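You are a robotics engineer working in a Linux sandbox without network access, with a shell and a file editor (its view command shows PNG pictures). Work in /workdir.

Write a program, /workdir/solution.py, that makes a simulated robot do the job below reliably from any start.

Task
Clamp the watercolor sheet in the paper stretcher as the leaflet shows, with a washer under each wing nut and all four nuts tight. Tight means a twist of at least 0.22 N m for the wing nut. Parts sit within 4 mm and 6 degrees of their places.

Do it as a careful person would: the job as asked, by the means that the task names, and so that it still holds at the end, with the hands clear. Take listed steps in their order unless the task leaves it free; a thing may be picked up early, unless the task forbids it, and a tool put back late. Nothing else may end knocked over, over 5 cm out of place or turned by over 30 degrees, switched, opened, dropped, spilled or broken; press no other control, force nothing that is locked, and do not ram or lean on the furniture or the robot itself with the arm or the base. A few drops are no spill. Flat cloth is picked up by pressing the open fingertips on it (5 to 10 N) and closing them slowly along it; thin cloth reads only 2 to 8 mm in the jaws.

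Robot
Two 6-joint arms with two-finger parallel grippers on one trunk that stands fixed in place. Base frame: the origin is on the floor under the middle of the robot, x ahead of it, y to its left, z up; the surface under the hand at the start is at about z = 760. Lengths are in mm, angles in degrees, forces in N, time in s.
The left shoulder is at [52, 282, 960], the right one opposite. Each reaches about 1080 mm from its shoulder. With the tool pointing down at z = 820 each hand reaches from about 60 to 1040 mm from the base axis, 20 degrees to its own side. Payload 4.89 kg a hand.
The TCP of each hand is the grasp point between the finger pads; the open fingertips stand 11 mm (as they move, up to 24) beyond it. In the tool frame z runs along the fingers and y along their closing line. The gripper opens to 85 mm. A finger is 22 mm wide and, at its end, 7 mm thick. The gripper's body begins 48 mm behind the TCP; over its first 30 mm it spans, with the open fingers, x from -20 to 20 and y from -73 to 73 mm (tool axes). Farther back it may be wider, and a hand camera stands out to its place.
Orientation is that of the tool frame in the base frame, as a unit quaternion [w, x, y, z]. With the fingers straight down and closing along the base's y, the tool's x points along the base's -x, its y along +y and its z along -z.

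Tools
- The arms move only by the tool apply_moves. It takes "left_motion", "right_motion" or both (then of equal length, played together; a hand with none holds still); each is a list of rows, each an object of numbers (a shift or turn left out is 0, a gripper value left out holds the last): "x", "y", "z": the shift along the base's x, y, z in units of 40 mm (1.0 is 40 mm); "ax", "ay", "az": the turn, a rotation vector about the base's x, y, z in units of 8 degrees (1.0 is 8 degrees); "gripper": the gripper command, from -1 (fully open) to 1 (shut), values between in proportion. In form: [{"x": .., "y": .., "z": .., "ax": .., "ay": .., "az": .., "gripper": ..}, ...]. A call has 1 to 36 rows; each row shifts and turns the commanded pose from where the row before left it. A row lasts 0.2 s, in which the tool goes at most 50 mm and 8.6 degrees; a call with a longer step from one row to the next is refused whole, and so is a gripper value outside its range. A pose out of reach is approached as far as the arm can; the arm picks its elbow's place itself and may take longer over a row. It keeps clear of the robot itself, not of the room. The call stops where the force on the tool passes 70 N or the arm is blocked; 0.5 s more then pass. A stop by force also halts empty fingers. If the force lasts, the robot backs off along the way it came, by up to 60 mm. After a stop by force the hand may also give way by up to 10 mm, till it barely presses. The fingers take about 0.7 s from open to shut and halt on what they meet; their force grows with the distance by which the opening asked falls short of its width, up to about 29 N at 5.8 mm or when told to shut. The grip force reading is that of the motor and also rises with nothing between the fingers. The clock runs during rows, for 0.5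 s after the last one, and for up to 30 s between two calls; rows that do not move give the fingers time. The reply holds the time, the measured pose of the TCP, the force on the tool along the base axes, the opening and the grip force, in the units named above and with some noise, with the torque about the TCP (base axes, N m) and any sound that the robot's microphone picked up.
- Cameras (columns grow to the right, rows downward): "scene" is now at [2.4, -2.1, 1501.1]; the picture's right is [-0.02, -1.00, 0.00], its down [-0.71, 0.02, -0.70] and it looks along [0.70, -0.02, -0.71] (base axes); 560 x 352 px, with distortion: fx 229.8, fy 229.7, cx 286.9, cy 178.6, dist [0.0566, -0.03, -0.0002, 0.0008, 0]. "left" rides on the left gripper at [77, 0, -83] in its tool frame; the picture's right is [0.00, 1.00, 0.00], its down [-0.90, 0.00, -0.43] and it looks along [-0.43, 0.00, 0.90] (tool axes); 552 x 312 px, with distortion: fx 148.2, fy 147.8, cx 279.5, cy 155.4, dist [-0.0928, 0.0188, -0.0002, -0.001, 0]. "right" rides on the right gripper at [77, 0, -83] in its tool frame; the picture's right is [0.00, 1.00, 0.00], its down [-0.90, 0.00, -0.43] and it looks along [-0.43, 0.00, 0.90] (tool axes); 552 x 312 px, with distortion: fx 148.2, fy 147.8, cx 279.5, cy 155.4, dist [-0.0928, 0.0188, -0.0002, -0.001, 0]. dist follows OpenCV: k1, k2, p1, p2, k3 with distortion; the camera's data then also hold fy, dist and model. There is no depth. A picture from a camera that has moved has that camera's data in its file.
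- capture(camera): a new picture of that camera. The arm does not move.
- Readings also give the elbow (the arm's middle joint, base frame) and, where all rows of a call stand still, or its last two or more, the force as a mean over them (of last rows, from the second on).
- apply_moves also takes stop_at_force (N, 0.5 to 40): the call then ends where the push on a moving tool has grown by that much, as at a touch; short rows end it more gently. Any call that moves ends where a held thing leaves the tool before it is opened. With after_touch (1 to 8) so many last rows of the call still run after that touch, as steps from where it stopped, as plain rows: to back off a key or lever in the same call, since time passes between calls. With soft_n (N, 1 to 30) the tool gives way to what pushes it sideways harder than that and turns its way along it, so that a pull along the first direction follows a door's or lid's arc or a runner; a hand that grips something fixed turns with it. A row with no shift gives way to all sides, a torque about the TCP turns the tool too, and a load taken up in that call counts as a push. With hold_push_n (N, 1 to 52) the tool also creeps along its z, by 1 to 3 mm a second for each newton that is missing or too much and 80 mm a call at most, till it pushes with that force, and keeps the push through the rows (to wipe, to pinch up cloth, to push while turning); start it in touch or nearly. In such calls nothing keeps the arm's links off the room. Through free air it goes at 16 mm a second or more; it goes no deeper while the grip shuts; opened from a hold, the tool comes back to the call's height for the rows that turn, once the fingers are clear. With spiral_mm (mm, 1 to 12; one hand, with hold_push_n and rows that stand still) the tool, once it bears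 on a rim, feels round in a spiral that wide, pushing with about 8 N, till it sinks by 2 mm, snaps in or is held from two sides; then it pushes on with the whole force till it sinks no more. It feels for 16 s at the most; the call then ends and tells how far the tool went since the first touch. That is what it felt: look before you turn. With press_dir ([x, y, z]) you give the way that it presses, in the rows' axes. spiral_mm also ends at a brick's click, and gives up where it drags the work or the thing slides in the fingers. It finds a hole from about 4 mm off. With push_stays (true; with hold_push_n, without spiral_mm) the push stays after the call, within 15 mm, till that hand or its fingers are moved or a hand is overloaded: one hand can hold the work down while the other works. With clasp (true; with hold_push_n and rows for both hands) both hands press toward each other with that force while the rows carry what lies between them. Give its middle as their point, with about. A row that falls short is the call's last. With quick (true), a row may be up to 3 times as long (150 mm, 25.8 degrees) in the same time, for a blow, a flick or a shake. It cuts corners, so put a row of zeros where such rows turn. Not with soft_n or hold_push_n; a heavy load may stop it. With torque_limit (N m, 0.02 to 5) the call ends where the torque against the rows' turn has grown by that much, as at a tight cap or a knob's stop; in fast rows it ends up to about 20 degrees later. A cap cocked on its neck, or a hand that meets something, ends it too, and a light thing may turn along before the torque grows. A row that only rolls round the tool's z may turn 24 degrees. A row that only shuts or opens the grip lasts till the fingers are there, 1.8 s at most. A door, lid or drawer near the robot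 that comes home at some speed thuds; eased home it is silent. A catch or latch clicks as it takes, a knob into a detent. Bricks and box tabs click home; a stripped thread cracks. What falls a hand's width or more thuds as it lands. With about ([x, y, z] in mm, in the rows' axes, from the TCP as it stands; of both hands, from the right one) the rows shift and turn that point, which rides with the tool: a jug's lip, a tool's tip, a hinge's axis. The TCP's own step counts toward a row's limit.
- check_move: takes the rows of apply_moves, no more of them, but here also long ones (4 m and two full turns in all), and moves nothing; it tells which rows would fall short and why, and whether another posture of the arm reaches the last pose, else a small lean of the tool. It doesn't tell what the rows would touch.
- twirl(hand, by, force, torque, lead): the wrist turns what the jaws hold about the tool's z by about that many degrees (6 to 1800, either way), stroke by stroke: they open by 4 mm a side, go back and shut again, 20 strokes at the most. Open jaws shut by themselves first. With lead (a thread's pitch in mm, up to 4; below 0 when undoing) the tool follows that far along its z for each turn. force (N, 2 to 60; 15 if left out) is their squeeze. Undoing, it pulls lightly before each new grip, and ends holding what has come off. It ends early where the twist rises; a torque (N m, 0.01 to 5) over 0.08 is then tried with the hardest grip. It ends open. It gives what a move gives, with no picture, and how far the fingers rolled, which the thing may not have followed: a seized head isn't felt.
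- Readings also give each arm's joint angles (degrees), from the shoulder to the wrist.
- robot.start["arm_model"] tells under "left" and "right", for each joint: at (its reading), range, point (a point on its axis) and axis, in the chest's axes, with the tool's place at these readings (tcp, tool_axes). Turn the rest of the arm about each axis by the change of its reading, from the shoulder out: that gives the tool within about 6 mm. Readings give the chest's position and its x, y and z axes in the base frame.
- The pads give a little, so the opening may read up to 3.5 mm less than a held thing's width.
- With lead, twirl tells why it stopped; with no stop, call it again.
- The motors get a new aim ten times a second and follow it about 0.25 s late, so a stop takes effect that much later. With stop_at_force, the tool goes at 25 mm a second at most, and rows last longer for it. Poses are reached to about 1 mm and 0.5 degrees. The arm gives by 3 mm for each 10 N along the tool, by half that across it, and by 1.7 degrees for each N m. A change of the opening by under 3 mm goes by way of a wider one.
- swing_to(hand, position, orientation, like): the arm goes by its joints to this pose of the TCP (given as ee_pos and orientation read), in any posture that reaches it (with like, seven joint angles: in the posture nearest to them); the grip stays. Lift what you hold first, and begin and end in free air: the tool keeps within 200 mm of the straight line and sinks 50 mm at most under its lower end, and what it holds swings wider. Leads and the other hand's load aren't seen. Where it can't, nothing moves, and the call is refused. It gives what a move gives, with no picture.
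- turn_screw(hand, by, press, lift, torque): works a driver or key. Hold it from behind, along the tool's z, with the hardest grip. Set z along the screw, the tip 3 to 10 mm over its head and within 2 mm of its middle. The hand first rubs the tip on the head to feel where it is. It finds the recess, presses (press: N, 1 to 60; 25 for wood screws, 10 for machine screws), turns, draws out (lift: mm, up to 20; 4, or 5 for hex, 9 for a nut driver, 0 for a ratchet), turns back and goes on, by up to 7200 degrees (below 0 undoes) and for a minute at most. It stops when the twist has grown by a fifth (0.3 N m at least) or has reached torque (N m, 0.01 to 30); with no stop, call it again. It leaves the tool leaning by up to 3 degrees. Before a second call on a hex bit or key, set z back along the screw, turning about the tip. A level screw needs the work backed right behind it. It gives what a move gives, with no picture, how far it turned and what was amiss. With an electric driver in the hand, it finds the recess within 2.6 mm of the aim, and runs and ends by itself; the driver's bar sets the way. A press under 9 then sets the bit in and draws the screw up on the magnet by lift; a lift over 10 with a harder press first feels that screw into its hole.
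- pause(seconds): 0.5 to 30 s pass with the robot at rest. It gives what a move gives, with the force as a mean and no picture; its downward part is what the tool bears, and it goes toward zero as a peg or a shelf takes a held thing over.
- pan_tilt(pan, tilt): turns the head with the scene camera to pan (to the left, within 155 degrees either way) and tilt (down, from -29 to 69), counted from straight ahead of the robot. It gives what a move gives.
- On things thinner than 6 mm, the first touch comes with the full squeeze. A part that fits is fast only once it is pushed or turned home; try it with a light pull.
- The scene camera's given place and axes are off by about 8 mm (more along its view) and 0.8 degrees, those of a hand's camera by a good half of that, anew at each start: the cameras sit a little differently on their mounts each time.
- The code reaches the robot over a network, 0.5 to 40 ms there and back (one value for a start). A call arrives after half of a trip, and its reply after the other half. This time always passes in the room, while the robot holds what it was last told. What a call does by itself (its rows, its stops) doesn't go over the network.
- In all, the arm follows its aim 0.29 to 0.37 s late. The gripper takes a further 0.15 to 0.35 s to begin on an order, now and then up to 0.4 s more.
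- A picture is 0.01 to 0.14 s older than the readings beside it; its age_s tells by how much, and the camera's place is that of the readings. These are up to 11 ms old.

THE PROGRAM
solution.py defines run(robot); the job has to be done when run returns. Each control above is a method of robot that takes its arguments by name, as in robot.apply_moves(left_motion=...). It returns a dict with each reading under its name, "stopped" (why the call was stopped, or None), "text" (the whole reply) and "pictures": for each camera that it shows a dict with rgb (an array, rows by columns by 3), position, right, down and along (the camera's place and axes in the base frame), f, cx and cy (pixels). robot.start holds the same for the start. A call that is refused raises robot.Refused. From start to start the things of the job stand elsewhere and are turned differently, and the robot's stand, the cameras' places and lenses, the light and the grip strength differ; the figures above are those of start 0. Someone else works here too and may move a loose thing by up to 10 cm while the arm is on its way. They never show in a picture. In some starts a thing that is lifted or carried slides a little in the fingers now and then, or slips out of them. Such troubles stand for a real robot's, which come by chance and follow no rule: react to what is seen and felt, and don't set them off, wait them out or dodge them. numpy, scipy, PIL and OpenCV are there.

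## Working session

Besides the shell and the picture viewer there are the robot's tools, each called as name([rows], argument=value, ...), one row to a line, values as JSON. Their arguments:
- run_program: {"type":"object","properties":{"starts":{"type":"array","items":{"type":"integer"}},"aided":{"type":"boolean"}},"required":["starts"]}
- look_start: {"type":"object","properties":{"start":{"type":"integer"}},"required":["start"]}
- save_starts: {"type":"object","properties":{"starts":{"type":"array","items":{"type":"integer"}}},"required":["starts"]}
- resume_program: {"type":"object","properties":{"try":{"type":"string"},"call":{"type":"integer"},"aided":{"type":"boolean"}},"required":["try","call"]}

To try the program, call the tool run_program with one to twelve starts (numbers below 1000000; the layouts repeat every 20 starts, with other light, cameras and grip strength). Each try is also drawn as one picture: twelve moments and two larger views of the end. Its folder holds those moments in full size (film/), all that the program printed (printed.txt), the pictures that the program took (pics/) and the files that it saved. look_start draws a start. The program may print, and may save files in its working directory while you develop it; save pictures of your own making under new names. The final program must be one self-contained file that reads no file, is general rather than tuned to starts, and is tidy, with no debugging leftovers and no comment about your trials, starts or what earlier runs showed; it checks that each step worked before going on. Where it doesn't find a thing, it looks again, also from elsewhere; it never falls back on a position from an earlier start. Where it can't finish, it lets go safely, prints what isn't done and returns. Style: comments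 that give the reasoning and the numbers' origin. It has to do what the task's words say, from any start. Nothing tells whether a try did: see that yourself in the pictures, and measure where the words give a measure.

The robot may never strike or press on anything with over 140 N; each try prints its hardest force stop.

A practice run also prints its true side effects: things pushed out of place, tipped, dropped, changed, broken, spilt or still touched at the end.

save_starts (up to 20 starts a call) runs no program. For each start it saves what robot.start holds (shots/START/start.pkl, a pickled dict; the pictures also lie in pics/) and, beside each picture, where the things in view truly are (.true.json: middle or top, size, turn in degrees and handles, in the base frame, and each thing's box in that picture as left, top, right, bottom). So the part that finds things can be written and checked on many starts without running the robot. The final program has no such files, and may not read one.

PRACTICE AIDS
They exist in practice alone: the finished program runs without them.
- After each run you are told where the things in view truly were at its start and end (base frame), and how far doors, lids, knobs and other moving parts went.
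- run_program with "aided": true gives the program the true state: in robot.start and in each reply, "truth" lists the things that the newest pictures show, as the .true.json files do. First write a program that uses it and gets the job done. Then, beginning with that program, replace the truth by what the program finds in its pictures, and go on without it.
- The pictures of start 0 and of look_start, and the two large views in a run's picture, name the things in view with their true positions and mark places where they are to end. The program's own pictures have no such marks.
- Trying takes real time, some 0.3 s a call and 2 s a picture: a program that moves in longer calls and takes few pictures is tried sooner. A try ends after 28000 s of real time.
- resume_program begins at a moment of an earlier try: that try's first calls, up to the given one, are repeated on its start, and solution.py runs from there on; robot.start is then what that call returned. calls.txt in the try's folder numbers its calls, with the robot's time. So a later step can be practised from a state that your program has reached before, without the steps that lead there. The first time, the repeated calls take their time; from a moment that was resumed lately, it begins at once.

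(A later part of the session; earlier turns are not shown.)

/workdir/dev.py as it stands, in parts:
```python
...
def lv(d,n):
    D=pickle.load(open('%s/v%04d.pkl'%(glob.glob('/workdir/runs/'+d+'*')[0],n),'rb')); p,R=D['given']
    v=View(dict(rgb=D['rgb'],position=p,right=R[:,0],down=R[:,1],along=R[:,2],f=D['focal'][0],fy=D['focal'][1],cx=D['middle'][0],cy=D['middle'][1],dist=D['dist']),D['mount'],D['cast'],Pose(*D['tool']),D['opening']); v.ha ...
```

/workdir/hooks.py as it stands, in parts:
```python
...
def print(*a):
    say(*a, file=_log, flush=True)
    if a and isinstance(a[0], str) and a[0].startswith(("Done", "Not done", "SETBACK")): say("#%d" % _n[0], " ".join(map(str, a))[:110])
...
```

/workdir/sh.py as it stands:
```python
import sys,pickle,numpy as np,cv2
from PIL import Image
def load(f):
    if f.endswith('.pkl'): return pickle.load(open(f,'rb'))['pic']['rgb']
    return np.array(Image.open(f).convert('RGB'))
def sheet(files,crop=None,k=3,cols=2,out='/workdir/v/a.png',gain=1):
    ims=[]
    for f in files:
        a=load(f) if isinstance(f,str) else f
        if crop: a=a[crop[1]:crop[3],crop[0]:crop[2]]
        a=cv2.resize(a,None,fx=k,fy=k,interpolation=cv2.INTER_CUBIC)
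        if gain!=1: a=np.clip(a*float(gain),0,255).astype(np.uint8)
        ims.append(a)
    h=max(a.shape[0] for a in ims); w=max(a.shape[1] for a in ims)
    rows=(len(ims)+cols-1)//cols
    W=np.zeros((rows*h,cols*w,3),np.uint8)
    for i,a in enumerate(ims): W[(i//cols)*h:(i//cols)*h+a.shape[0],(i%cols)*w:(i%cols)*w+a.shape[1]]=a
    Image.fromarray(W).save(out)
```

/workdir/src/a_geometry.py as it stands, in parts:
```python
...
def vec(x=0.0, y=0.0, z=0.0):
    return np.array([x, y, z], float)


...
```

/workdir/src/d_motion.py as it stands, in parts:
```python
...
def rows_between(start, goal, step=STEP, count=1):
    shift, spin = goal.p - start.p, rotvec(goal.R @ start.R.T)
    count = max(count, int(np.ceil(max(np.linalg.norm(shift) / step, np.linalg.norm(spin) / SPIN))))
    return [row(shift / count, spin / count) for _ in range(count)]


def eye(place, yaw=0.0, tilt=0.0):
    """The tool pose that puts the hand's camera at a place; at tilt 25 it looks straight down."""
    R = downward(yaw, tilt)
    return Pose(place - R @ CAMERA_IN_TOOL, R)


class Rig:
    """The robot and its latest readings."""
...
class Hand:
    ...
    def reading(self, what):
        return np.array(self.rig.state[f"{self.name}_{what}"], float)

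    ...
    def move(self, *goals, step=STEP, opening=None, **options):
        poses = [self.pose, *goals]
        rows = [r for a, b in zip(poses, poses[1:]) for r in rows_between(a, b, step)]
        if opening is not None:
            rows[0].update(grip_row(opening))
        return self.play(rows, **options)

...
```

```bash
        hand.shift(-30 * R[:, 2] + 10 * UP, step=8)
        self.seen[NUT].insert(0, flat(spot))

    def start_nut(self, hand, seat):
        """Turns the held nut onto its thread, and keeps hold till a light pull shows it fast."""
        for attempt in range(4):
            tips = self.to_stud(hand, seat, 0.0, attempt)
            if attempt >= 2:
                hand.play([row()] * 3, hold_push_n=6, spiral_mm=4)
            bearing = hand.bearing(hand.pose.p)
            hand.play(roll_rows(bearing + 150 - hand.wound(hand.pose)), hold_push_n=4)
            print("  back", round(tips - hand.pose.p[2], 2))  #D
            cocked = hand.play(roll_rows(-270), hold_push_n=4, torque_limit=0.15)
            print("  fore", round(tips - hand.pose.p[2], 2), cocked)  #D
            hand.shift(UP * 4, step=2)
            pull = hand.lift()
            print("PULL", round(pull, 2))  #D
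            if pull < -1.5 and not cocked:
                hand.shift(-UP * 3, step=2)
                return
            if pull < -1.5:
                hand.shift(-UP * 3, step=2)
                hand.play(roll_rows(bearing + 165 - hand.wound(hand.pose)), hold_push_n=2)
            hand.go(hand.pose.moved(UP * 12), step=4)
        raise Setback("the wing nut does not take the thread")

    def twist(self, hand):
        """The torque against tightening, as the mean of three readings."""
        values = []
        for _ in range(3):
            hand.play([row()])
            values.append(-hand.reading("ft_torque")[2])
        return float(np.mean(values))

    def tighten(self, hand):
        """Half turns of the held nut, after each of which its wings stand as before, till it is tight."""
        for stroke in range(30):
            room = hand.wound(hand.pose) - (hand.bearing(hand.pose.p) - 120)
            if room < 25:
                opening = grip_row(42)      # the wings span 34 mm
                hand.play([opening] + roll_rows(180) + [row(), grip_row(0)])
                room += 180
                if not 2 < hand.opening < 7:
                    hand.grip(42)
                    raise Setback("the fingers lost the wing nut")
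            stopped = hand.play(roll_rows(-room), hold_push_n=4, torque_limit=TIGHT)
            if stopped:
                for _ in range(6):
                    twist = self.twist(hand)
                    print("TWIST", stroke, round(twist, 3), round(hand.wound(hand.pose), 1))  #D
                    if twist > TIGHT - 0.04:
                        return
                    if not hand.play(roll_rows(-24, 3), torque_limit=max(0.05, TIGHT - twist)):
                        break
        raise Setback("the wing nut does not get tight")

    def fit_nut(self, stud, attempt):
        seat = flat((*stud, NUT_SEAT))
        hand, nut = self.locate(NUT)
        if lean(nut.R[:, 2]) > 12:
            self.stand_up(hand, nut)
            raise Setback("the wing nut had to be stood up")
        self.see_base(hand)
        nut = facing(nut, 0)
        self.take(hand, NUT, nut, nut * from_above(UP * NUT_TIPS, 4), 3.6, 18)
        self.start_nut(hand, flat(seat.p, -self.base.yaw))
        hand.load = None
        self.tighten(hand)
        nut = self.base.inverse() * hand.pose * from_above(UP * NUT_TIPS, 4).inverse()
        print("NUT", nut.p - seat.p)  #D
        hand.grip(30)
        self.fitted.append((NUT, flat(seat.p, nut.yaw)))

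    def check_nut(self, seat, attempt):
        """Tightening one nut may ease its neighbours, so each is tried once more."""
        hand = self.use(self.right)
        self.see_base(hand)
        goal = facing(self.base * seat, 30) * from_above(UP * NUT_TIPS, 4)
        hand.travel(goal.moved(UP * 20), 24)
        hand.settle(goal.moved(UP * 12))
        hand.move(goal, step=4, stop_at_force=5)
        hand.grip(0)
        print("RETIGHTEN from", round(hand.wound(hand.pose), 1), hand.opening)  #D
        if not 2 < hand.opening < 7:
            hand.grip(30)
            raise Setback("the fingers did not get hold of the wing nut")
        self.tighten(hand)
        hand.grip(30)

    def steps(self):
        """The leaflet's steps.  Nuts go on crosswise, which clamps the sheet evenly."""
        yield "the sheet", self.lay_sheet, ()
        for side in (1, -1):
            yield "a short bar", self.fit_bar, (SHORT_BAR, flat((side * STUD_X, 0, SHEET_TOP + 7), 90))
        for side in (1, -1):
            yield "a long bar", self.fit_bar, (LONG_BAR, flat((0, side * STUD_Y, SHEET_TOP + 7)))
        for stud in STUDS:
            yield "a washer", self.fit_washer, (stud,)
        for stud in STUDS:
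            yield "a wing nut", self.fit_nut, (stud,)
        for shape, seat in list(self.fitted):
            if shape is NUT:
                yield "the check of a wing nut", self.check_nut, (seat,)


def run(robot):
    job, doing = Job(robot), "the survey"
    try:
        job.survey()
        for doing, step, arguments in job.steps():
            print("==", doing)  #D
            job.persist(step, *arguments)
        print("Done: the sheet is clamped and all four wing nuts are tight.")
    except (Unfinished, Setback) as reason:
        print(f"Not done: {doing} and what follows ({reason}).")
        job.let_go()
    if job.origin is not None:
        for hand in (job.left, job.right):
            job.park(hand)
E
sed -i 's/    return \[p.p for p in patches(views, "brass"/    return [p for p in patches(views, "brass"/' src/c_finding.py
cat > hooks.py <<'E'


# ---- development hooks
import pickle, time, traceback, builtins
np.set_printoptions(precision=2, suppress=True, linewidth=200)
_call, _look, _run = Rig.call, Hand.look, run
_n = [0]; _log = open("log.txt", "w"); say = builtins.print
def print(*a):
    say(*a, file=_log, flush=True)
    if a and isinstance(a[0], str) and a[0].startswith(("Done", "Not done", "SETBACK")): say("#%d" % _n[0], " ".join(map(str, a))[:110])
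def _logcall(self, control, **a):
    r = _call(self, control, **a); _n[0] += 1
    for h in (self.left, self.right):
        if h.name + "_motion" in a or a.get("hand") == h.name or control == "pause":
            o = {k: v for k, v in a.items() if "motion" not in k}
            print("#%d t%.0f %s n%d" % (_n[0], self.state["time_s"], h.name[0], len(a.get(h.name + "_motion", []))), h.pose.p, "yaw %.1f lean %.1f" % (tool_yaw(h.pose), lean(-h.pose.R[:, 2])), "F", h.reading("force"), "T", h.reading("ft_torque"), "w", h.opening, o or "", (r or "")[:100], self.state.get("sound") or "")
    return r
def _loglook(self):
    v = _look(self); _n[0] += 1
    print("#%d look %s" % (_n[0], self.name))
    pickle.dump(dict(rgb=v.rgb.astype("u1"), given=(v.given.p, v.given.R), focal=v.focal, middle=v.middle, dist=v.dist, tool=(v.tool.p, v.tool.R), opening=v.opening, mount=self.mount, cast=self.cast, hand=self.name), open("v%04d.pkl" % _n[0], "wb"))
    return v
Rig.call, Hand.look = _logcall, _loglook
def run(robot):
    try: _run(robot)
    except Exception: print(traceback.format_exc()); say(traceback.format_exc()[-300:])
E
cat > build.sh <<'E'
#!/bin/bash
cd /workdir
if [ "$1" = final ]; then cat src/[a-z]_*.py | grep -v '#D$' > solution.py; else cat src/[a-z]_*.py hooks.py $@ > solution.py; fi
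python3 -c "import ast;ast.parse(open('/workdir/solution.py').read())" && wc -l solution.py
E
./build.sh; python3 -m pyflakes solution.py 2>/dev/null | head
cat > t17.py <<'E'
exec(open('dev.py').read())
for d,ns in (('010_start42',(5,49)),('010_start47',(5,)),('010_start55',(5,))):
    for n in ns:
        v=lv(d,n); t=time.time()
        st=patches([v],"stack",(v.camera.p[0]-200,v.camera.p[0]+250,v.camera.p[1]-300,v.camera.p[1]+500),781,236,170,2)
        ps=[fit(BASE,p.moved(-UP*21),[v],ON_LEVEL,(8,6,4,2,1.5)) for p in st]
        print(d,n,[(s.p,s.contrast,p.p,p.yaw,p.quality) for s,p in zip(st,ps)],time.time()-t)
E
python3 t17.py
```

```text
1403 solution.py
010_start42 5 [(array([701.5, 109.3, 781. ]), 0.5394253730773926, array([705.54, 116.18, 760.  ]), 88.9544540537239, 0.6519109933245074), (array([ 549.5, -166.7,  781. ]), 0.3269597291946411, array([ 546.04, -158.48,  760.  ]), 1.1144752960185502, 0.17695532786848311)] 0.8625235557556152
010_start42 49 [(array([524.48, -83.02, 781.  ]), 0.24022746086120605, array([524.84, -77.21, 760.  ]), 74.54744906702807, 0.10549813511784692), (array([ 772.48, -167.02,  781.  ]), 0.15806439518928528, array([ 777.49, -161.02,  760.  ]), 99.2656854203076, 0.1380520838369345)] 0.8020784854888916
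010_start47 5 [(array([ 611.3, -103.2,  781. ]), 0.4280569553375244, array([610.7 , -99.32, 760.  ]), 89.83956507951535, 0.5595600545886367), (array([ 447.3, -351.2,  781. ]), 0.3462778925895691, array([ 447.06, -353.45,  760.  ]), 177.1255996210377, 0.16284658127138085)] 0.8420765399932861
010_start55 5 [(array([ 449.9, -266.8,  781. ]), 0.39336568117141724, array([ 444.92, -276.59,  760.  ]), 1.497130778995017, 0.20983295078267922), (array([565.9,  29.2, 781. ]), 0.3659780025482178, array([558.71,  43.41, 760.  ]), -3.594248221586314, 0.49738428465542917)] 0.8359174728393555
```

run_program(starts=[60,69,70,74])

```text
start 60: the program ran to its end; ended at 272 s after 194 calls; force stops 0; side effects: none; picture: runs/011_start60/film.png
truly, at the start (base frame, mm): paper stretcher middle [709.0, 85.0, 784.0], turned -100.0 degrees; watercolor sheet middle [770.0, 394.0, 785.0], turned -92.0 degrees; short lap bar middle [638.0, -145.0, 783.0], turned -90.0 degrees; long lap bar middle [758.0, -185.0, 783.0], turned -90.0 degrees; short lap bar middle [695.0, -145.0, 783.0], turned -90.0 degrees; long lap bar middle [815.0, -185.0, 783.0], turned -90.0 degrees; nylon washer middle [652.0, 487.0, 777.0], turned -92.0 degrees; nylon washer middle [650.0, 427.0, 777.0], turned -92.0 degrees; nylon washer middle [648.0, 367.0, 777.0], turned -92.0 degrees; nylon washer middle [646.0, 308.0, 777.0], turned -92.0 degrees; wing nut middle [782.0, -396.0, 770.0], turned -62.0 degrees; wing nut middle [587.0, -340.0, 770.0], turned 68.0 degrees; wing nut middle [679.0, -411.0, 770.0], turned 56.0 degrees; wing nut middle [779.0, -335.0, 778.0], turned -70.0 degrees; paper rest board middle [734.0, 395.0, 772.0], turned -92.0 degrees; stretcher bar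 board middle [728.0, -200.0, 768.0], turned -90.0 degrees
truly, at the end (base frame, mm): paper stretcher middle [712.0, 96.0, 784.0], turned -100.0 degrees; watercolor sheet middle [708.0, 75.0, 797.0], turned -101.0 degrees; short lap bar middle [638.0, -145.0, 783.0], turned -90.0 degrees; long lap bar middle [758.0, -185.0, 783.0], turned -90.0 degrees; short lap bar middle [695.0, -145.0, 783.0], turned -90.0 degrees; long lap bar middle [815.0, -185.0, 783.0], turned -90.0 degrees; nylon washer middle [652.0, 487.0, 777.0], turned -92.0 degrees; nylon washer middle [650.0, 427.0, 777.0], turned -92.0 degrees; nylon washer middle [648.0, 367.0, 777.0], turned -92.0 degrees; nylon washer middle [646.0, 308.0, 777.0], turned -92.0 degrees; wing nut middle [782.0, -396.0, 770.0], turned -62.0 degrees; wing nut middle [587.0, -340.0, 770.0], turned 68.0 degrees; wing nut middle [679.0, -411.0, 770.0], turned 56.0 degrees; wing nut middle [779.0, -335.0, 778.0], turned -70.0 degrees; stretcher bar board middle [728.0, -200.0, 768.0], turned -90.0 degrees; empty half pan middle [945.0, -385.0, 767.0], turned -108.0 degrees
#45 SETBACK the right hand cannot reach [775.  86. 927.]
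#75 SETBACK the sheet's far holes did not go over their studs
#126 SETBACK the sheet's far holes did not go over their studs
#153 SETBACK the lower finger does not get under the sheet
#166 SETBACK the lower finger does not get under the sheet
#177 SETBACK the lower finger does not get under the sheet
#191 SETBACK the lower finger does not get under the sheet
#193 Not done: the sheet and what follows (the lower finger does not get under the sheet).

start 69: the program ran to its end; ended at 566 s after 380 calls; force stops 0; side effects: none; picture: runs/011_start69/film.png
truly, at the start (base frame, mm): paper stretcher middle [631.0, -26.0, 784.0], turned -89.0 degrees; watercolor sheet middle [664.0, 250.0, 785.0], turned -90.0 degrees; short lap bar middle [506.0, -273.0, 777.0], turned -72.0 degrees; long lap bar middle [658.0, -335.0, 783.0], turned -90.0 degrees; short lap bar middle [677.0, -199.0, 771.0], turned 1.0 degrees; long lap bar middle [734.0, -436.0, 775.0], turned -110.0 degrees; nylon washer middle [543.0, 340.0, 777.0], turned -90.0 degrees; nylon washer middle [543.0, 280.0, 777.0], turned -90.0 degrees; nylon washer middle [543.0, 220.0, 777.0], turned -90.0 degrees; nylon washer middle [543.0, 160.0, 777.0], turned -90.0 degrees; wing nut middle [658.0, -529.0, 770.0], turned -73.0 degrees; wing nut middle [487.0, -447.0, 770.0], turned 44.0 degrees; wing nut middle [548.0, -466.0, 778.0], turned -83.0 degrees; wing nut middle [607.0, -555.0, 770.0], turned -115.0 degrees; stretcher bar board middle [628.0, -350.0, 768.0], turned -90.0 degrees; paper rest board middle [628.0, 250.0, 772.0], turned -90.0 degrees
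truly, at the end (base frame, mm): paper stretcher middle [631.0, -30.0, 784.0], turned -88.0 degrees; watercolor sheet middle [631.0, -29.0, 781.0], turned -88.0 degrees; short lap bar middle [628.0, 62.0, 788.0], turned 2.0 degrees; long lap bar middle [570.0, -32.0, 788.0], turned -88.0 degrees; short lap bar middle [634.0, -122.0, 788.0], turned 2.0 degrees; long lap bar middle [570.0, -31.0, 802.0], turned -88.0 degrees; nylon washer middle [543.0, 340.0, 777.0], turned -90.0 degrees; nylon washer middle [543.0, 280.0, 777.0], turned -90.0 degrees; nylon washer middle [543.0, 220.0, 777.0], turned -90.0 degrees; nylon washer middle [543.0, 160.0, 777.0], turned -90.0 degrees; wing nut middle [658.0, -529.0, 770.0], turned -73.0 degrees; wing nut middle [487.0, -447.0, 770.0], turned 44.0 degrees; wing nut middle [548.0, -466.0, 778.0], turned -83.0 degrees; wing nut middle [607.0, -555.0, 770.0], turned -115.0 degrees; stretcher bar board middle [628.0, -350.0, 768.0], turned -90.0 degrees; empty half pan middle [845.0, -535.0, 767.0], turned -108.0 degrees
truly, parts that move: watercolour set lid turns from 0 (shut) to 184 (open) degrees: -0 at the start, -0 to -0 on the way, -0 at the end
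#171 SETBACK the long bar is not in its place
#192 SETBACK the fingers do not get down beside the long bar
#222 SETBACK the long bar is not in its place
#259 SETBACK the long bar is not in its place
#308 SETBACK the long bar is not in its place
#333 SETBACK the long bar is not in its place
#379 Not done: a long bar and what follows (no loose long bar was found).

start 70: the program ran to its end; ended at 923 s after 674 calls; force stops 6, the hardest at 76 N; side effects: none; picture: runs/011_start70/film.png
truly, at the start (base frame, mm): paper stretcher middle [612.0, 62.0, 784.0], turned -179.0 degrees; watercolor sheet middle [674.0, 395.0, 785.0], turned -90.0 degrees; short lap bar middle [532.0, -140.0, 783.0], turned -87.0 degrees; long lap bar middle [647.0, -205.0, 781.0], turned 87.0 degrees; short lap bar middle [589.0, -137.0, 783.0], turned -87.0 degrees; long lap bar middle [711.0, -172.0, 783.0], turned -87.0 degrees; nylon washer middle [554.0, 486.0, 777.0], turned -90.0 degrees; nylon washer middle [553.0, 426.0, 777.0], turned -90.0 degrees; nylon washer middle [553.0, 366.0, 777.0], turned -90.0 degrees; nylon washer middle [553.0, 306.0, 777.0], turned -90.0 degrees; wing nut middle [549.0, -386.0, 770.0], turned 35.0 degrees; wing nut middle [524.0, -311.0, 778.0], turned -133.0 degrees; wing nut middle [708.0, -324.0, 778.0], turned -69.0 degrees; wing nut middle [601.0, -397.0, 770.0], turned -38.0 degrees; stretcher bar board middle [625.0, -191.0, 768.0], turned -87.0 degrees; paper rest board middle [638.0, 395.0, 772.0], turned -90.0 degrees
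truly, at the end (base frame, mm): paper stretcher middle [622.0, 42.0, 784.0], turned -172.0 degrees; watercolor sheet middle [622.0, 43.0, 781.0], turned -171.0 degrees; short lap bar middle [712.0, 57.0, 788.0], turned -81.0 degrees; long lap bar middle [631.0, -18.0, 788.0], turned -171.0 degrees; short lap bar middle [530.0, 28.0, 788.0], turned -82.0 degrees; long lap bar middle [612.0, 102.0, 788.0], turned 9.0 degrees; nylon washer middle [522.0, 89.0, 798.0], turned -81.0 degrees; nylon washer middle [722.0, -4.0, 798.0], turned -75.0 degrees; nylon washer middle [540.0, -31.0, 798.0], turned -84.0 degrees; nylon washer middle [704.0, 116.0, 798.0], turned -87.0 degrees; wing nut middle [549.0, -386.0, 770.0], turned 35.0 degrees; wing nut middle [704.0, 116.0, 815.0], turned -2.0 degrees; wing nut middle [716.0, -324.0, 778.0], turned -69.0 degrees; wing nut middle [601.0, -397.0, 770.0], turned -38.0 degrees; stretcher bar board middle [629.0, -202.0, 768.0], turned -86.0 degrees; empty half pan middle [845.0, -385.0, 767.0], turned -108.0 degrees
truly, parts that move: watercolour set lid turns from 0 (shut) to 184 (open) degrees: -0 at the start, -0 to -0 on the way, -0 at the end
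#33 SETBACK the left hand cannot reach [719.  64. 882.]
#141 SETBACK the long bar has been moved
#168 SETBACK the right hand was stopped: stopped in row 3 (right hand): the held thing left the tool; the commanded
#226 SETBACK the fingers do not get down beside the long bar
#370 SETBACK the washer is not in its place
#471 SETBACK the fingers lost the wing nut
#498 SETBACK the right hand was stopped: stopped in row 3 (right hand): the force on the tool passed its limit at 7
#531 SETBACK the right hand was stopped: stopped in row 3 (right hand): the force on the tool passed its limit at 7
#567 SETBACK the right hand was stopped: stopped in row 3 (right hand): the force on the tool passed its limit at 7
#598 SETBACK the right hand was stopped: stopped in row 3 (right hand): the force on the tool passed its limit at 7
#632 SETBACK the right hand was stopped: stopped in row 3 (right hand): the force on the tool passed its limit at 7
#667 SETBACK the right hand was stopped: stopped in row 3 (right hand): the force on the tool passed its limit at 7
#673 Not done: a wing nut and what follows (the right hand was stopped: stopped in row 3 (right hand): the force on

start 74: the program ran to its end; ended at 315 s after 213 calls; force stops 0; side effects: none; picture: runs/011_start74/film.png
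truly, at the start (base frame, mm): paper stretcher middle [750.0, 79.0, 784.0], turned -90.0 degrees; watercolor sheet middle [764.0, 400.0, 785.0], turned -92.0 degrees; short lap bar middle [598.0, -62.0, 771.0], turned 90.0 degrees; long lap bar middle [758.0, -185.0, 783.0], turned -90.0 degrees; short lap bar middle [681.0, -409.0, 767.0], turned -5.0 degrees; long lap bar middle [815.0, -185.0, 783.0], turned -90.0 degrees; nylon washer middle [646.0, 493.0, 777.0], turned -92.0 degrees; nylon washer middle [644.0, 433.0, 777.0], turned -92.0 degrees; nylon washer middle [642.0, 373.0, 777.0], turned -92.0 degrees; nylon washer middle [641.0, 313.0, 777.0], turned -92.0 degrees; wing nut middle [681.0, -231.0, 778.0], turned 135.0 degrees; wing nut middle [677.0, -324.0, 778.0], turned 123.0 degrees; wing nut middle [627.0, -367.0, 767.0], turned 6.0 degrees; wing nut middle [764.0, -319.0, 778.0], turned 7.0 degrees; stretcher bar board middle [728.0, -200.0, 768.0], turned -90.0 degrees; paper rest board middle [728.0, 401.0, 772.0], turned -92.0 degrees
truly, at the end (base frame, mm): paper stretcher middle [750.0, 79.0, 784.0], turned -90.0 degrees; watercolor sheet middle [760.0, 378.0, 785.0], turned -93.0 degrees; short lap bar middle [598.0, -62.0, 771.0], turned 90.0 degrees; long lap bar middle [758.0, -185.0, 783.0], turned -90.0 degrees; short lap bar middle [681.0, -409.0, 767.0], turned -5.0 degrees; long lap bar middle [815.0, -185.0, 783.0], turned -90.0 degrees; nylon washer middle [646.0, 493.0, 777.0], turned -92.0 degrees; nylon washer middle [644.0, 433.0, 777.0], turned -92.0 degrees; nylon washer middle [642.0, 373.0, 777.0], turned -92.0 degrees; nylon washer middle [641.0, 313.0, 777.0], turned -92.0 degrees; wing nut middle [681.0,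 -231.0, 778.0], turned 135.0 degrees; wing nut middle [677.0, -324.0, 778.0], turned 123.0 degrees; wing nut middle [627.0, -367.0, 767.0], turned 6.0 degrees; wing nut middle [764.0, -319.0, 778.0], turned 7.0 degrees; stretcher bar board middle [728.0, -200.0, 768.0], turned -90.0 degrees; empty half pan middle [945.0, -385.0, 767.0], turned -108.0 degrees
#30 SETBACK the right hand cannot reach [752. 115. 902.]
#60 SETBACK the right hand cannot reach [752. 115. 902.]
#88 SETBACK the right hand cannot reach [752. 115. 902.]
#118 SETBACK the right hand cannot reach [752. 115. 902.]
#147 SETBACK the right hand cannot reach [752. 115. 902.]
#176 SETBACK the right hand cannot reach [752. 115. 902.]
#206 SETBACK the right hand cannot reach [752. 115. 902.]
#211 Not done: the sheet and what follows (the right hand cannot reach [752. 115. 902.]).
```

```bash
cd /workdir && cat > lg.sh <<'E'
#!/bin/bash
# lg.sh run from to [width]
awk -v a=$2 -v b=$3 '/^#[0-9]/{n=substr($1,2)+0} n>=a&&n<=b' runs/$1*/log.txt | sed -E 's/np.float64//g; s/array//g; s/([0-9]\.[0-9]{2})[0-9]+/\1/g; s/ +/ /g; s/\[ /[/g; s/ \]/]/g; s/stopped in row ([0-9]+) \([a-z]+ hand\): the/STOP\1/; s/force on the tool changed by as much as was asked.*/touch/; s/.stop_at_force.: /saf/' | cut -c1-${4:-170}
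E
chmod +x lg.sh; ./lg.sh 011_start60 18 100; cat runs/011_start60/calls.txt | sed -n 44,46p | cut -c1-300
```

```text
#18 look left
#19 t40 l n3 [796. 482. 878.3] yaw -0.1 lean 9.9 F [0.1 0. -0.1] T [0.03 0.02 0.02] w 85.2 
#20 look left
locate sheet [774.28 393.3 772.88] -> (([769.74, 393.43, 785.37]), 88.4, 0.2)
 holes [[302.67 8.67]
 [322.47 -16.9]
 [320.5 9.98]
 [304.65 -18.21]] [25.5 25.25 25.7 25.04]
 holes [[302.67 8.67]
 [322.47 -16.9]
 [320.5 9.98]
 [304.65 -18.21]] [25.5 25.25 25.7 25.04]
edge [772.55 491.39 786.01] -91.64
#21 t44 l n8 [772.9 538.6 840.2] yaw -1.4 lean 53.9 F [-0.1 0.2 0.5] T [0.02 0.02 0.04] w 13.6 
#22 look left
take sheet [0.3 1.15 0.1] 0.82
#23 t45 l n4 [773.9 525.6 810.9] yaw -1.4 lean 53.9 F [-0.2 0.4 -0.7] T [0. 0.02 0.01] w 13.6 
#24 t47 l n1 [772.8 505.3 797.1] yaw -1.9 lean 54.0 F [-0.6 1.2 -0.2] T [0. 0.01 -0.01] w 13.6 {saf5} 
#25 t48 l n1 [773. 505.5 797.9] yaw -1.9 lean 54.7 F [-0.7 -0.4 1.6] T [-0.4 -0.03 0.02] w 7.6 
#26 t50 l n4 [771.8 505.3 822.6] yaw -1.5 lean 59.9 F [0.2 -1.4 1.1] T [-0.3 -0.01 0.02] w 4.4 
#27 t51 l n3 [774.7 508.1 880.5] yaw -1.4 lean 74.2 F [-0.6 -0.4 0.] T [0.07 0. -0.04] w 2.5 
#28 t54 r n12 [712.2 99.6 902.2] yaw 86.2 lean 24.2 F [0.5 0.5 -0.1] T [0.01 0. -0.02] w 85.4 
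#29 look right
 base fits [(([710.65, 86.25]), 79.96, 0.85), (([765.41, -210.25]), 89.28, 0.18), (([710.65, 86.25]), 79.96, 0.86)]
#30 t58 l n13 [728.9 191. 882.4] yaw -10.3 lean 74.4 F [0.8 -0.4 0.1] T [0.04 -0.01 0.] w 1.4 
#31 look right
 sheet 0.56 0.47 [7.2 -5.26 101.4] [1.98 20.44 1.5]
#32 t60 l n4 [737.7 193.6 852.2] yaw -11.7 lean 78.8 F [0. -0.3 0.] T [0.04 0.01 0.] w 1.4 
#33 look right
 sheet 0.72 0.81 [6.24 2.74 71.44] [0.06 14.62 -0.97]
#34 t61 l n3 [732.9 197.7 858.6] yaw -10.5 lean 77.6 F [0.8 0.1 -0.6] T [0.01 0. 0.04] w 1.4 
#35 t62 l n3 [733.4 196.8 859.5] yaw -10.6 lean 77.5 F [0.2 -0.8 0.2] T [0.02 0.01 0.05] w 1.4 
#36 t64 l n6 [733.1 196.1 831.4] yaw -10.6 lean 77.6 F [0.2 -0.6 0.] T [-0.05 -0.03 0.] w 1.4 {saf3} 
#37 look right
 sheet 0.7 0.57 [3.41 3.2 45.48] [-1.97 12.88 -0.81]
#38 t67 l n10 [733.9 200.8 818.8] yaw -10.3 lean 60.1 F [-5.4 -5.2 9.1] T [-0.53 -0.33 -0.22] w 4.5 
#39 t68 l n12 [733.9 200.7 820.1] yaw -10.7 lean 60.1 F [-2.1 -3.5 5.7] T [-0.42 -0.17 -0.1] w 4.2 {saf6} STOP3 touch
#40 t71 l n1 [733.8 200.4 820.6] yaw -10.6 lean 60.4 F [-0.6 -0.2 -0.1] T [0.01 0. -0.02] w 16.2 
#41 t72 l n4 [739.4 227.2 817.8] yaw -10.0 lean 59.1 F [-0.3 0.2 -0.6] T [0.01 -0.02 0.02] w 16.2 
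#42 t73 l n2 [739.5 225.8 866.7] yaw -10.0 lean 59.1 F [0.5 0.8 -0.2] T [-0.03 -0.01 -0.02] w 16.2 
#43 t76 l n12 [744.2 726.4 910.5] yaw 0.0 lean 0.2 F [1.2 -0.6 -0.7] T [-0.02 -0.03 0.01] w 85.1 
#44 look right
 sheet 0.85 0.74 [-0.91 2.72 34.39] [0.04 7.67 -0.78]
#45 t77 r n11 [713.5 97.5 903.1] yaw 82.1 lean 23.4 F [0.3 -0.3 1.1] T [0.01 -0.03 0.01] w 85.4 
SETBACK the right hand cannot reach [775. 86. 927.]
#46 t80 r n11 [745.4 -366. 907.2] yaw -0.2 lean 0.3 F [-0.4 0.8 0.9] T [0. 0.02 0.01] w 85.4 
#47 t83 l n10 [752. 291.2 903.4] yaw -0.1 lean 10.0 F [0.1 0. 0.6] T [0.03 0.01 0.01] w 85.1 
#48 look left
#49 t86 l n5 [750.5 514.7 904.] yaw -0.0 lean 10.0 F [0.9 -0.5 0.4] T [-0.01 -0.02 -0.02] w 85.1 
#50 look left
#51 t90 l n11 [729.4 44.4 901.1] yaw -0.0 lean 10.0 F [0.1 0.5 -0.3] T [0.01 0. 0.01] w 85.1 
#52 look left
#53 t93 l n3 [734.9 172.9 898.7] yaw -0.1 lean 10.0 F [-0.4 0.2 0.1] T [0. 0.01 -0.01] w 85.1 
#54 look left
locate sheet [712.03 84.67 795.25] -> (([711.74, 85.58, 796.07]), 79.3, 8.3)
 holes [[-0.85 -2.16]
 [-0.11 -0.23]
 [-2.05 -2.15]
 [1.1 -0.23]] [49.67 22.47 49.07 23.07]
 holes [[-0.85 -2.16]
 [-0.11 -0.23]
 [-2.05 -2.15]
 [1.1 -0.23]] [49.67 22.47 49.07 23.07]
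edge [729.65 180.82 810.63] -100.65
#55 t96 l n8 [737.5 227.2 866.7] yaw -10.4 lean 54.0 F [0.3 0.2 -0.4] T [0.01 0.04 0.01] w 14.6 
#56 look left
take sheet [0.77 2.38 0.83] 0.63
#57 t98 l n4 [735. 215.3 835.4] yaw -10.4 lean 54.0 F [0.3 -0.7 -1.] T [-0.04 -0.04 0.] w 14.6 
#58 t99 l n3 [737.1 213.7 835.3] yaw -10.4 lean 54.0 F [0. 0.4 0.1] T [-0.03 -0.02 -0.01] w 14.6 
#59 t100 l n3 [736.3 213.5 835.4] yaw -10.4 lean 54.0 F [0.3 -0.4 0.6] T [0.01 0. 0.01] w 14.6 
#60 t102 l n3 [736.2 214.4 835.5] yaw -10.4 lean 54.0 F [0.1 0.1 -0.3] T [0.01 0.05 -0.02] w 14.6 
#61 t103 l n1 [732.5 193.7 822.] yaw -11.0 lean 54.0 F [0.2 -0.8 0.1] T [0. -0.01 -0.04] w 14.6 {saf5} 
#62 t104 l n1 [732.4 193.6 822.4] yaw -11.0 lean 54.7 F [0.2 -1.7 0.9] T [-0.38 0.06 -0.02] w 6.2 
#63 t106 l n4 [730.9 195.3 848.5] yaw -10.5 lean 59.9 F [0.3 -3.8 -0.3] T [-0.3 0.07 -0.03] w 3.0 
#64 t107 l n3 [732.6 198.1 904.5] yaw -10.5 lean 74.1 F [-0.4 -0.6 0.4] T [0.02 0. 0.03] w 1.1 
#65 t110 r n12 [712.2 101.4 903.9] yaw 85.9 lean 24.2 F [0.3 -0.9 -0.6] T [0.02 -0.01 -0.02] w 85.4 
#66 look right
 base fits [(([747.88, -202.1]), 82.27, 0.15), (([566.5 , -126.05]), 91.36, 0.16), (([710.65, 86.25]), 79.96, 0.0)]
#67 t112 l n1 [728.9 190.1 881.8] yaw -10.0 lean 74.0 F [-0.5 0.6 -0.2] T [0. 0.03 0.] w 1.1 
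#68 look right
 sheet 0.66 0.69 [6.44 -0.17 91.02] [0.98 17.94 0.81]
#69 t114 l n3 [731.4 193.6 868.] yaw -10.5 lean 75.9 F [-0.3 -0.2 -0.3] T [-0.01 -0.01 0.] w 1.1 
#70 look right
 sheet 0.63 0.65 [4.53 -2.48 86.12] [1.21 18.58 1.11]
#71 t115 l n3 [736.6 194.8 853.6] yaw -11.7 lean 78.3 F [-0.1 0. -1.4] T [0.04 0.02 -0.02] w 1.1 
#72 t116 l n3 [736.6 193.8 852.8] yaw -11.7 lean 78.3 F [-0.4 -0.7 0.4] T [0.05 -0.03 -0.04] w 1.1 
#73 t117 l n3 [736.7 194.1 854.] yaw -11.7 lean 78.3 F [-0.1 -0.1 -0.6] T [0.06 -0.01 -0.01] w 1.1 
#74 t119 l n6 [737.2 194.5 826.1] yaw -11.7 lean 78.8 F [-0.1 -1.2 0.5] T [-0.28 -0.05 0.03] w 2.1 {saf3} 
#75 look right
 sheet 0.71 0.77 [4.67 4.45 55.13] [-1.44 4.83 -1.46]
SETBACK the sheet's far holes did not go over their studs
#76 t120 l n1 [737.9 196. 867.5] yaw -11.7 lean 78.3 F [0.1 -0.3 -0.1] T [0.01 0. 0.] w 1.3 
#77 t122 l n4 [732.5 192.3 845.8] yaw -11.0 lean 55.6 F [-0.3 0. 1.4] T [-0.32 0.14 -0.01] w 5.0 
#78 t124 l n6 [732.1 193.4 823.3] yaw -11.0 lean 54.8 F [-0.8 -0.4 2.] T [-0.36 -0.02 0.04] w 6.4 {saf4} 
#79 t125 l n1 [731.9 193.3 822.4] yaw -11.0 lean 54.3 F [-0.7 0.8 0.] T [0.01 0.01 0.01] w 16.0 
#80 t126 l n4 [736.8 213.5 837.4] yaw -11.0 lean 54.3 F [0.3 0. 0.3] T [0.04 -0.01 -0.04] w 16.0 
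#81 t127 l n1 [737.2 212.3 868.5] yaw -11.0 lean 54.2 F [0.6 -1.1 0.5] T [0.02 0.06 -0.01] w 16.0 
#82 t130 r n12 [745.6 -369. 905.8] yaw 0.2 lean 0.3 F [0.3 0.1 -0.6] T [0.01 -0.01 0.01] w 85.4 
#83 t132 l n8 [733.1 63.6 861.3] yaw 0.0 lean 9.9 F [0.9 0.1 -0.2] T [-0.01 -0.01 0.01] w 85.1 
#84 look left
#85 t133 l n1 [734.1 62.8 868.6] yaw -0.0 lean 9.9 F [-0.1 0.4 0.6] T [0. 0.04 0.02] w 85.1 
#86 t135 l n4 [734.2 191. 860.6] yaw -0.0 lean 9.9 F [-0.5 -0.9 -0.8] T [0.03 0.01 0.03] w 85.1 
#87 look left
locate sheet [713.97 101.52 756.75] -> None
#88 t136 l n1 [734.2 191.8 867.5] yaw -0.0 lean 9.9 F [-0.9 -0.3 0.7] T [0. 0.03 0.] w 85.1 
#89 t138 l n3 [751. 293.6 906.1] yaw -0.0 lean 9.9 F [-0.1 0.2 0.2] T [0.01 -0.03 0.01] w 85.1 
#90 look left
#91 t140 l n5 [746.2 511. 905.4] yaw -0.0 lean 10.4 F [0.1 0. -0.5] T [0. -0.01 -0.02] w 85.1 
#92 look left
#93 t142 l n5 [747.1 725. 907.] yaw -0.1 lean 0.2 F [0.1 -0.2 0.1] T [0. 0.01 0.01] w 85.1 
#94 t145 r n10 [747.7 75.4 904.2] yaw 0.2 lean 10.0 F [-0.2 0.2 0.6] T [-0.01 -0.04 -0.01] w 85.4 
#95 look right
#96 t147 r n5 [750.8 -148.4 904.1] yaw -0.4 lean 10.1 F [0.1 1. 0.3] T [0. 0.01 0.] w 85.4 
#97 look right
#98 t149 r n5 [748.7 -368.3 904.5] yaw -0.0 lean 10.1 F [-0.2 0.1 0.9] T [-0.03 0. 0.] w 85.4 
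#99 look right
#100 t155 l n16 [734. 42.2 909.4] yaw 0.1 lean 9.6 F [0. 0.8 0.1] T [0.03 0.01 0.01] w 85.1 
44 76.4 s capture
45 77.4 s apply_moves
46 80.4 s apply_moves
```

View /workdir/runs/011_start60/film.png

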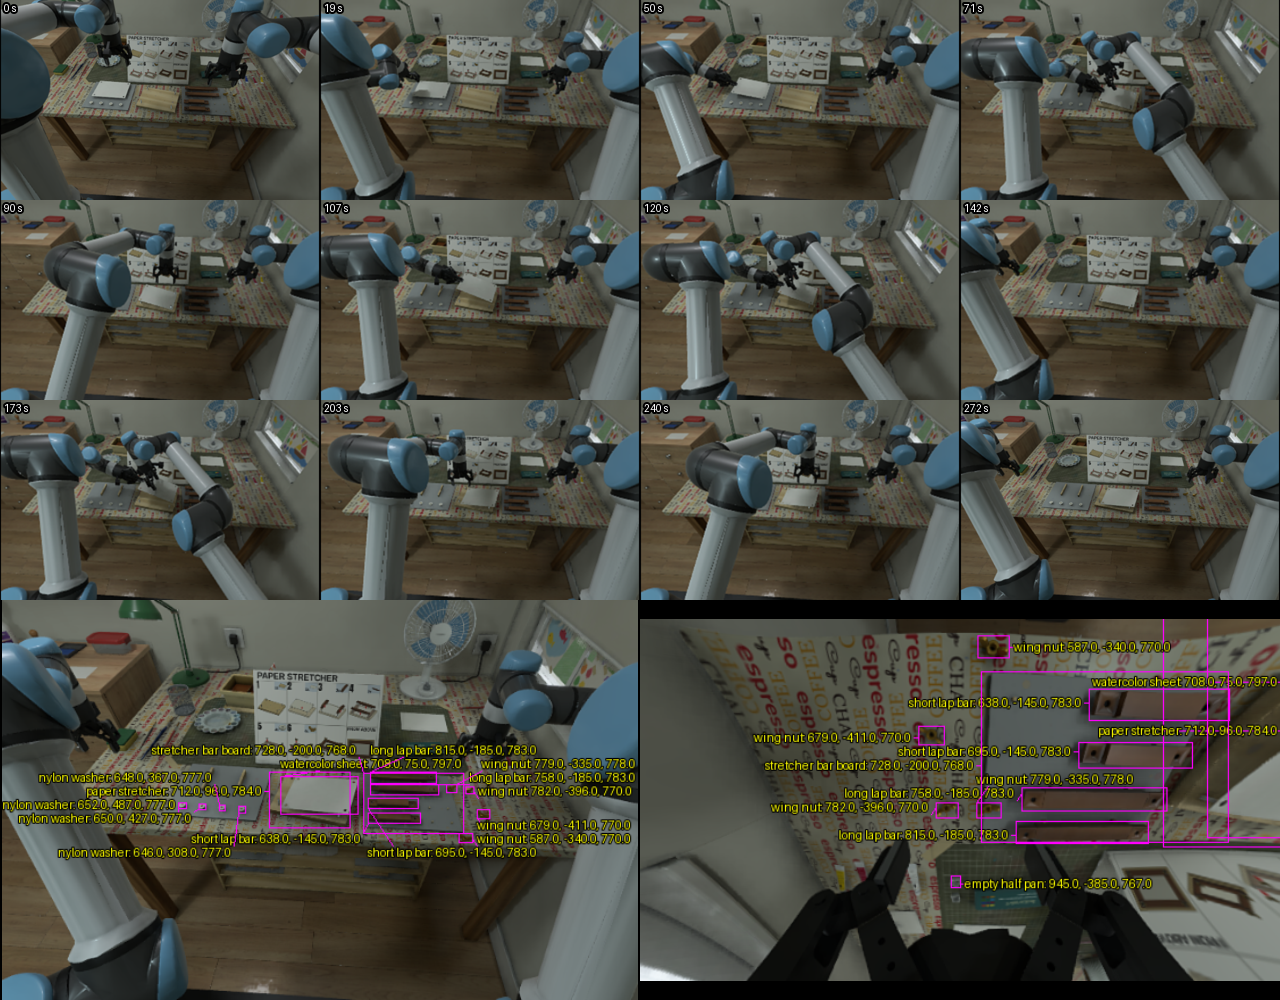

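```bash
cd /workdir && cat > t18.py <<'E'
exec(open('dev.py').read())
ims=[]
for n in (29,31,33,37,44,66):
    v=lv('011_start60',n); im=np.clip(v.rgb*1.3,0,255); im[v.clear==0]*=0.5; ims.append(im.astype('u1'))
sheet(ims,k=1,cols=2)
E
python3 t18.py
cat > x1.py <<'E'
def run(robot):
    rig=Rig(robot); h=rig.right
    say(h.reading("joint angles"))
    say(robot.check_move(right_motion=rows_between(h.pose, eye(vec(710,86,1020),0,8)))["text"][:700])
    h.move(eye(vec(710,86,1020),0,8)); say(rig.state["text"][:900])
    say([(j["range"]) for j in robot.start["arm_model"]["right"]["joints"]] if "arm_model" in robot.start else list(robot.start))
E
./build.sh x1.py; python3 -c "
import pickle; st=pickle.load(open('shots/0/start.pkl','rb')); print(st['arm_model']['right'])"
```

```text
1409 solution.py
{'at': [14.91, 13.3, 0.0, 95.39, 108.69, 89.96, 14.91], 'range': [[-170.0, 170.0], [-95.0, 112.0], [0.0, 0.0], [2.0, 164.0], [-66.0, 273.0], [-170.0, 170.0], [-175.0, 175.0]], 'point': [[60.0, -420.0, 0.0], [24.5, -286.6, 0.0], [24.5, -286.6, 0.0], [152.7, -388.1, 413.6], [511.5, -292.6, 288.0], [478.8, -169.8, 288.0], [575.4, -144.0, 188.0]], 'axis': [[0.0, 0.0, 1.0], [-0.2573, 0.9663, 0.0], [0.0, 0.0, 0.0], [-0.2573, 0.9663, 0.0], [0.2573, -0.9663, 0.0], [-0.9663, -0.2573, 0.0001], [-0.0002, 0.0006, -1.0]], 'slides': [False, False, False, False, False, False, False], 'tcp': [575.4, -144.0, 45.9], 'tool_axes': [[-1.0, 0.0, 0.0002], [0.0, 1.0, 0.0006], [-0.0002, 0.0006, -1.0]]}
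```

resume_program(try="011_start60", call=43)

```text
start 60: the program crashed; ended at 77 s after 2 calls; force stops 0; side effects: none; picture: runs/012_start60/film.png
truly, at the start (base frame, mm): paper stretcher middle [709.0, 85.0, 784.0], turned -100.0 degrees; watercolor sheet middle [770.0, 394.0, 785.0], turned -92.0 degrees; short lap bar middle [638.0, -145.0, 783.0], turned -90.0 degrees; long lap bar middle [758.0, -185.0, 783.0], turned -90.0 degrees; short lap bar middle [695.0, -145.0, 783.0], turned -90.0 degrees; long lap bar middle [815.0, -185.0, 783.0], turned -90.0 degrees; nylon washer middle [652.0, 487.0, 777.0], turned -92.0 degrees; nylon washer middle [650.0, 427.0, 777.0], turned -92.0 degrees; nylon washer middle [648.0, 367.0, 777.0], turned -92.0 degrees; nylon washer middle [646.0, 308.0, 777.0], turned -92.0 degrees; wing nut middle [782.0, -396.0, 770.0], turned -62.0 degrees; wing nut middle [587.0, -340.0, 770.0], turned 68.0 degrees; wing nut middle [679.0, -411.0, 770.0], turned 56.0 degrees; wing nut middle [779.0, -335.0, 778.0], turned -70.0 degrees; paper rest board middle [734.0, 395.0, 772.0], turned -92.0 degrees; stretcher bar board middle [728.0, -200.0, 768.0], turned -90.0 degrees
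truly, at the end (base frame, mm): paper stretcher middle [709.0, 86.0, 784.0], turned -100.0 degrees; watercolor sheet middle [712.0, 86.0, 795.0], turned -101.0 degrees; short lap bar middle [638.0, -145.0, 783.0], turned -90.0 degrees; long lap bar middle [758.0, -185.0, 783.0], turned -90.0 degrees; short lap bar middle [695.0, -145.0, 783.0], turned -90.0 degrees; long lap bar middle [815.0, -185.0, 783.0], turned -90.0 degrees; nylon washer middle [652.0, 487.0, 777.0], turned -92.0 degrees; nylon washer middle [650.0, 427.0, 777.0], turned -92.0 degrees; nylon washer middle [648.0, 367.0, 777.0], turned -92.0 degrees; nylon washer middle [646.0, 308.0, 777.0], turned -92.0 degrees; wing nut middle [782.0, -396.0, 770.0], turned -62.0 degrees; wing nut middle [587.0, -340.0, 770.0], turned 68.0 degrees; wing nut middle [679.0, -411.0, 770.0], turned 56.0 degrees; wing nut middle [779.0, -335.0, 778.0], turned -70.0 degrees; stretcher leaflet middle [970.0, 104.0, 895.0], turned -90.0 degrees; sponge middle [960.0, 820.0, 776.0]
[ 34.8  74.4   0.    4.6  64.1 109.4 -49. ]
right hand would fall short: row 1, 2, 3, 4, 5, 7 (row 1: joint 3 at its end (1 is at the shoulder); short by 5.0 mm and 4.0 degrees; no clear posture reaches the last pose from here; it does with the tool turned by [11.0, -11.0, -1.0] degrees about the base axes)
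time_s: 77.2
left_ee_pos: [744.3, 725.7, 910.5]
left_orientation: [-0.001, 0.0, 1.0, 0.002]
left_force: [0.5, -0.1, 0.8]
left_ft_torque: [0.02, 0.04, 0.01]
left_grip_width: 85.2
left_gripper_force: 0.1
left_joint angles: [-34.3, 39.4, 0.0, 70.9, 110.3, 90.3, -34.3]
left_elbow: [285.8, 562.8, 1289.6]
right_ee_pos: [713.9, 97.5, 902.7]
right_orientation: [-0.143, -0.644, 0.737, -0.145]
right_force: [0.3, 1.2, 0.1]
right_ft_torque: [0.01, 0.0, 0.0]
right_grip_width: 85.4
right_gripper_force: 0.1
right_joint angles: [34.4, 76.0, 0.0, 1.1, 62.2, 108.3, -45.5]
right_elbow: [394.8, -177.8, 1063.2]
right hand out of reach, approached as far as the arm can: row 1 (row 1: joint 3 at its end (1 is at the shoulder); short by 4.0 mm and 4.0 degrees)
right joints allow a turn about the tool's z of: [220.0, -130.0]
chest position: [0.1, -0.1, 960.2]
chest axes: [[1.0, 0.0, 0.0], [0.0, 1.0, 0.0], [0.0, 
Traceback (most recent call last):
  File "solution.py", line 1409, in run
    say([(j["range"]) for j in robot.start["arm_model"]["right"]["joints"]] if "arm_model" in robot.start else list(robot.start))
                               ~~~~~~~~~~~~~~~~~~~~~~~~~~~~~~~~~^^^^^^^^^^
KeyError: 'joints'
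```

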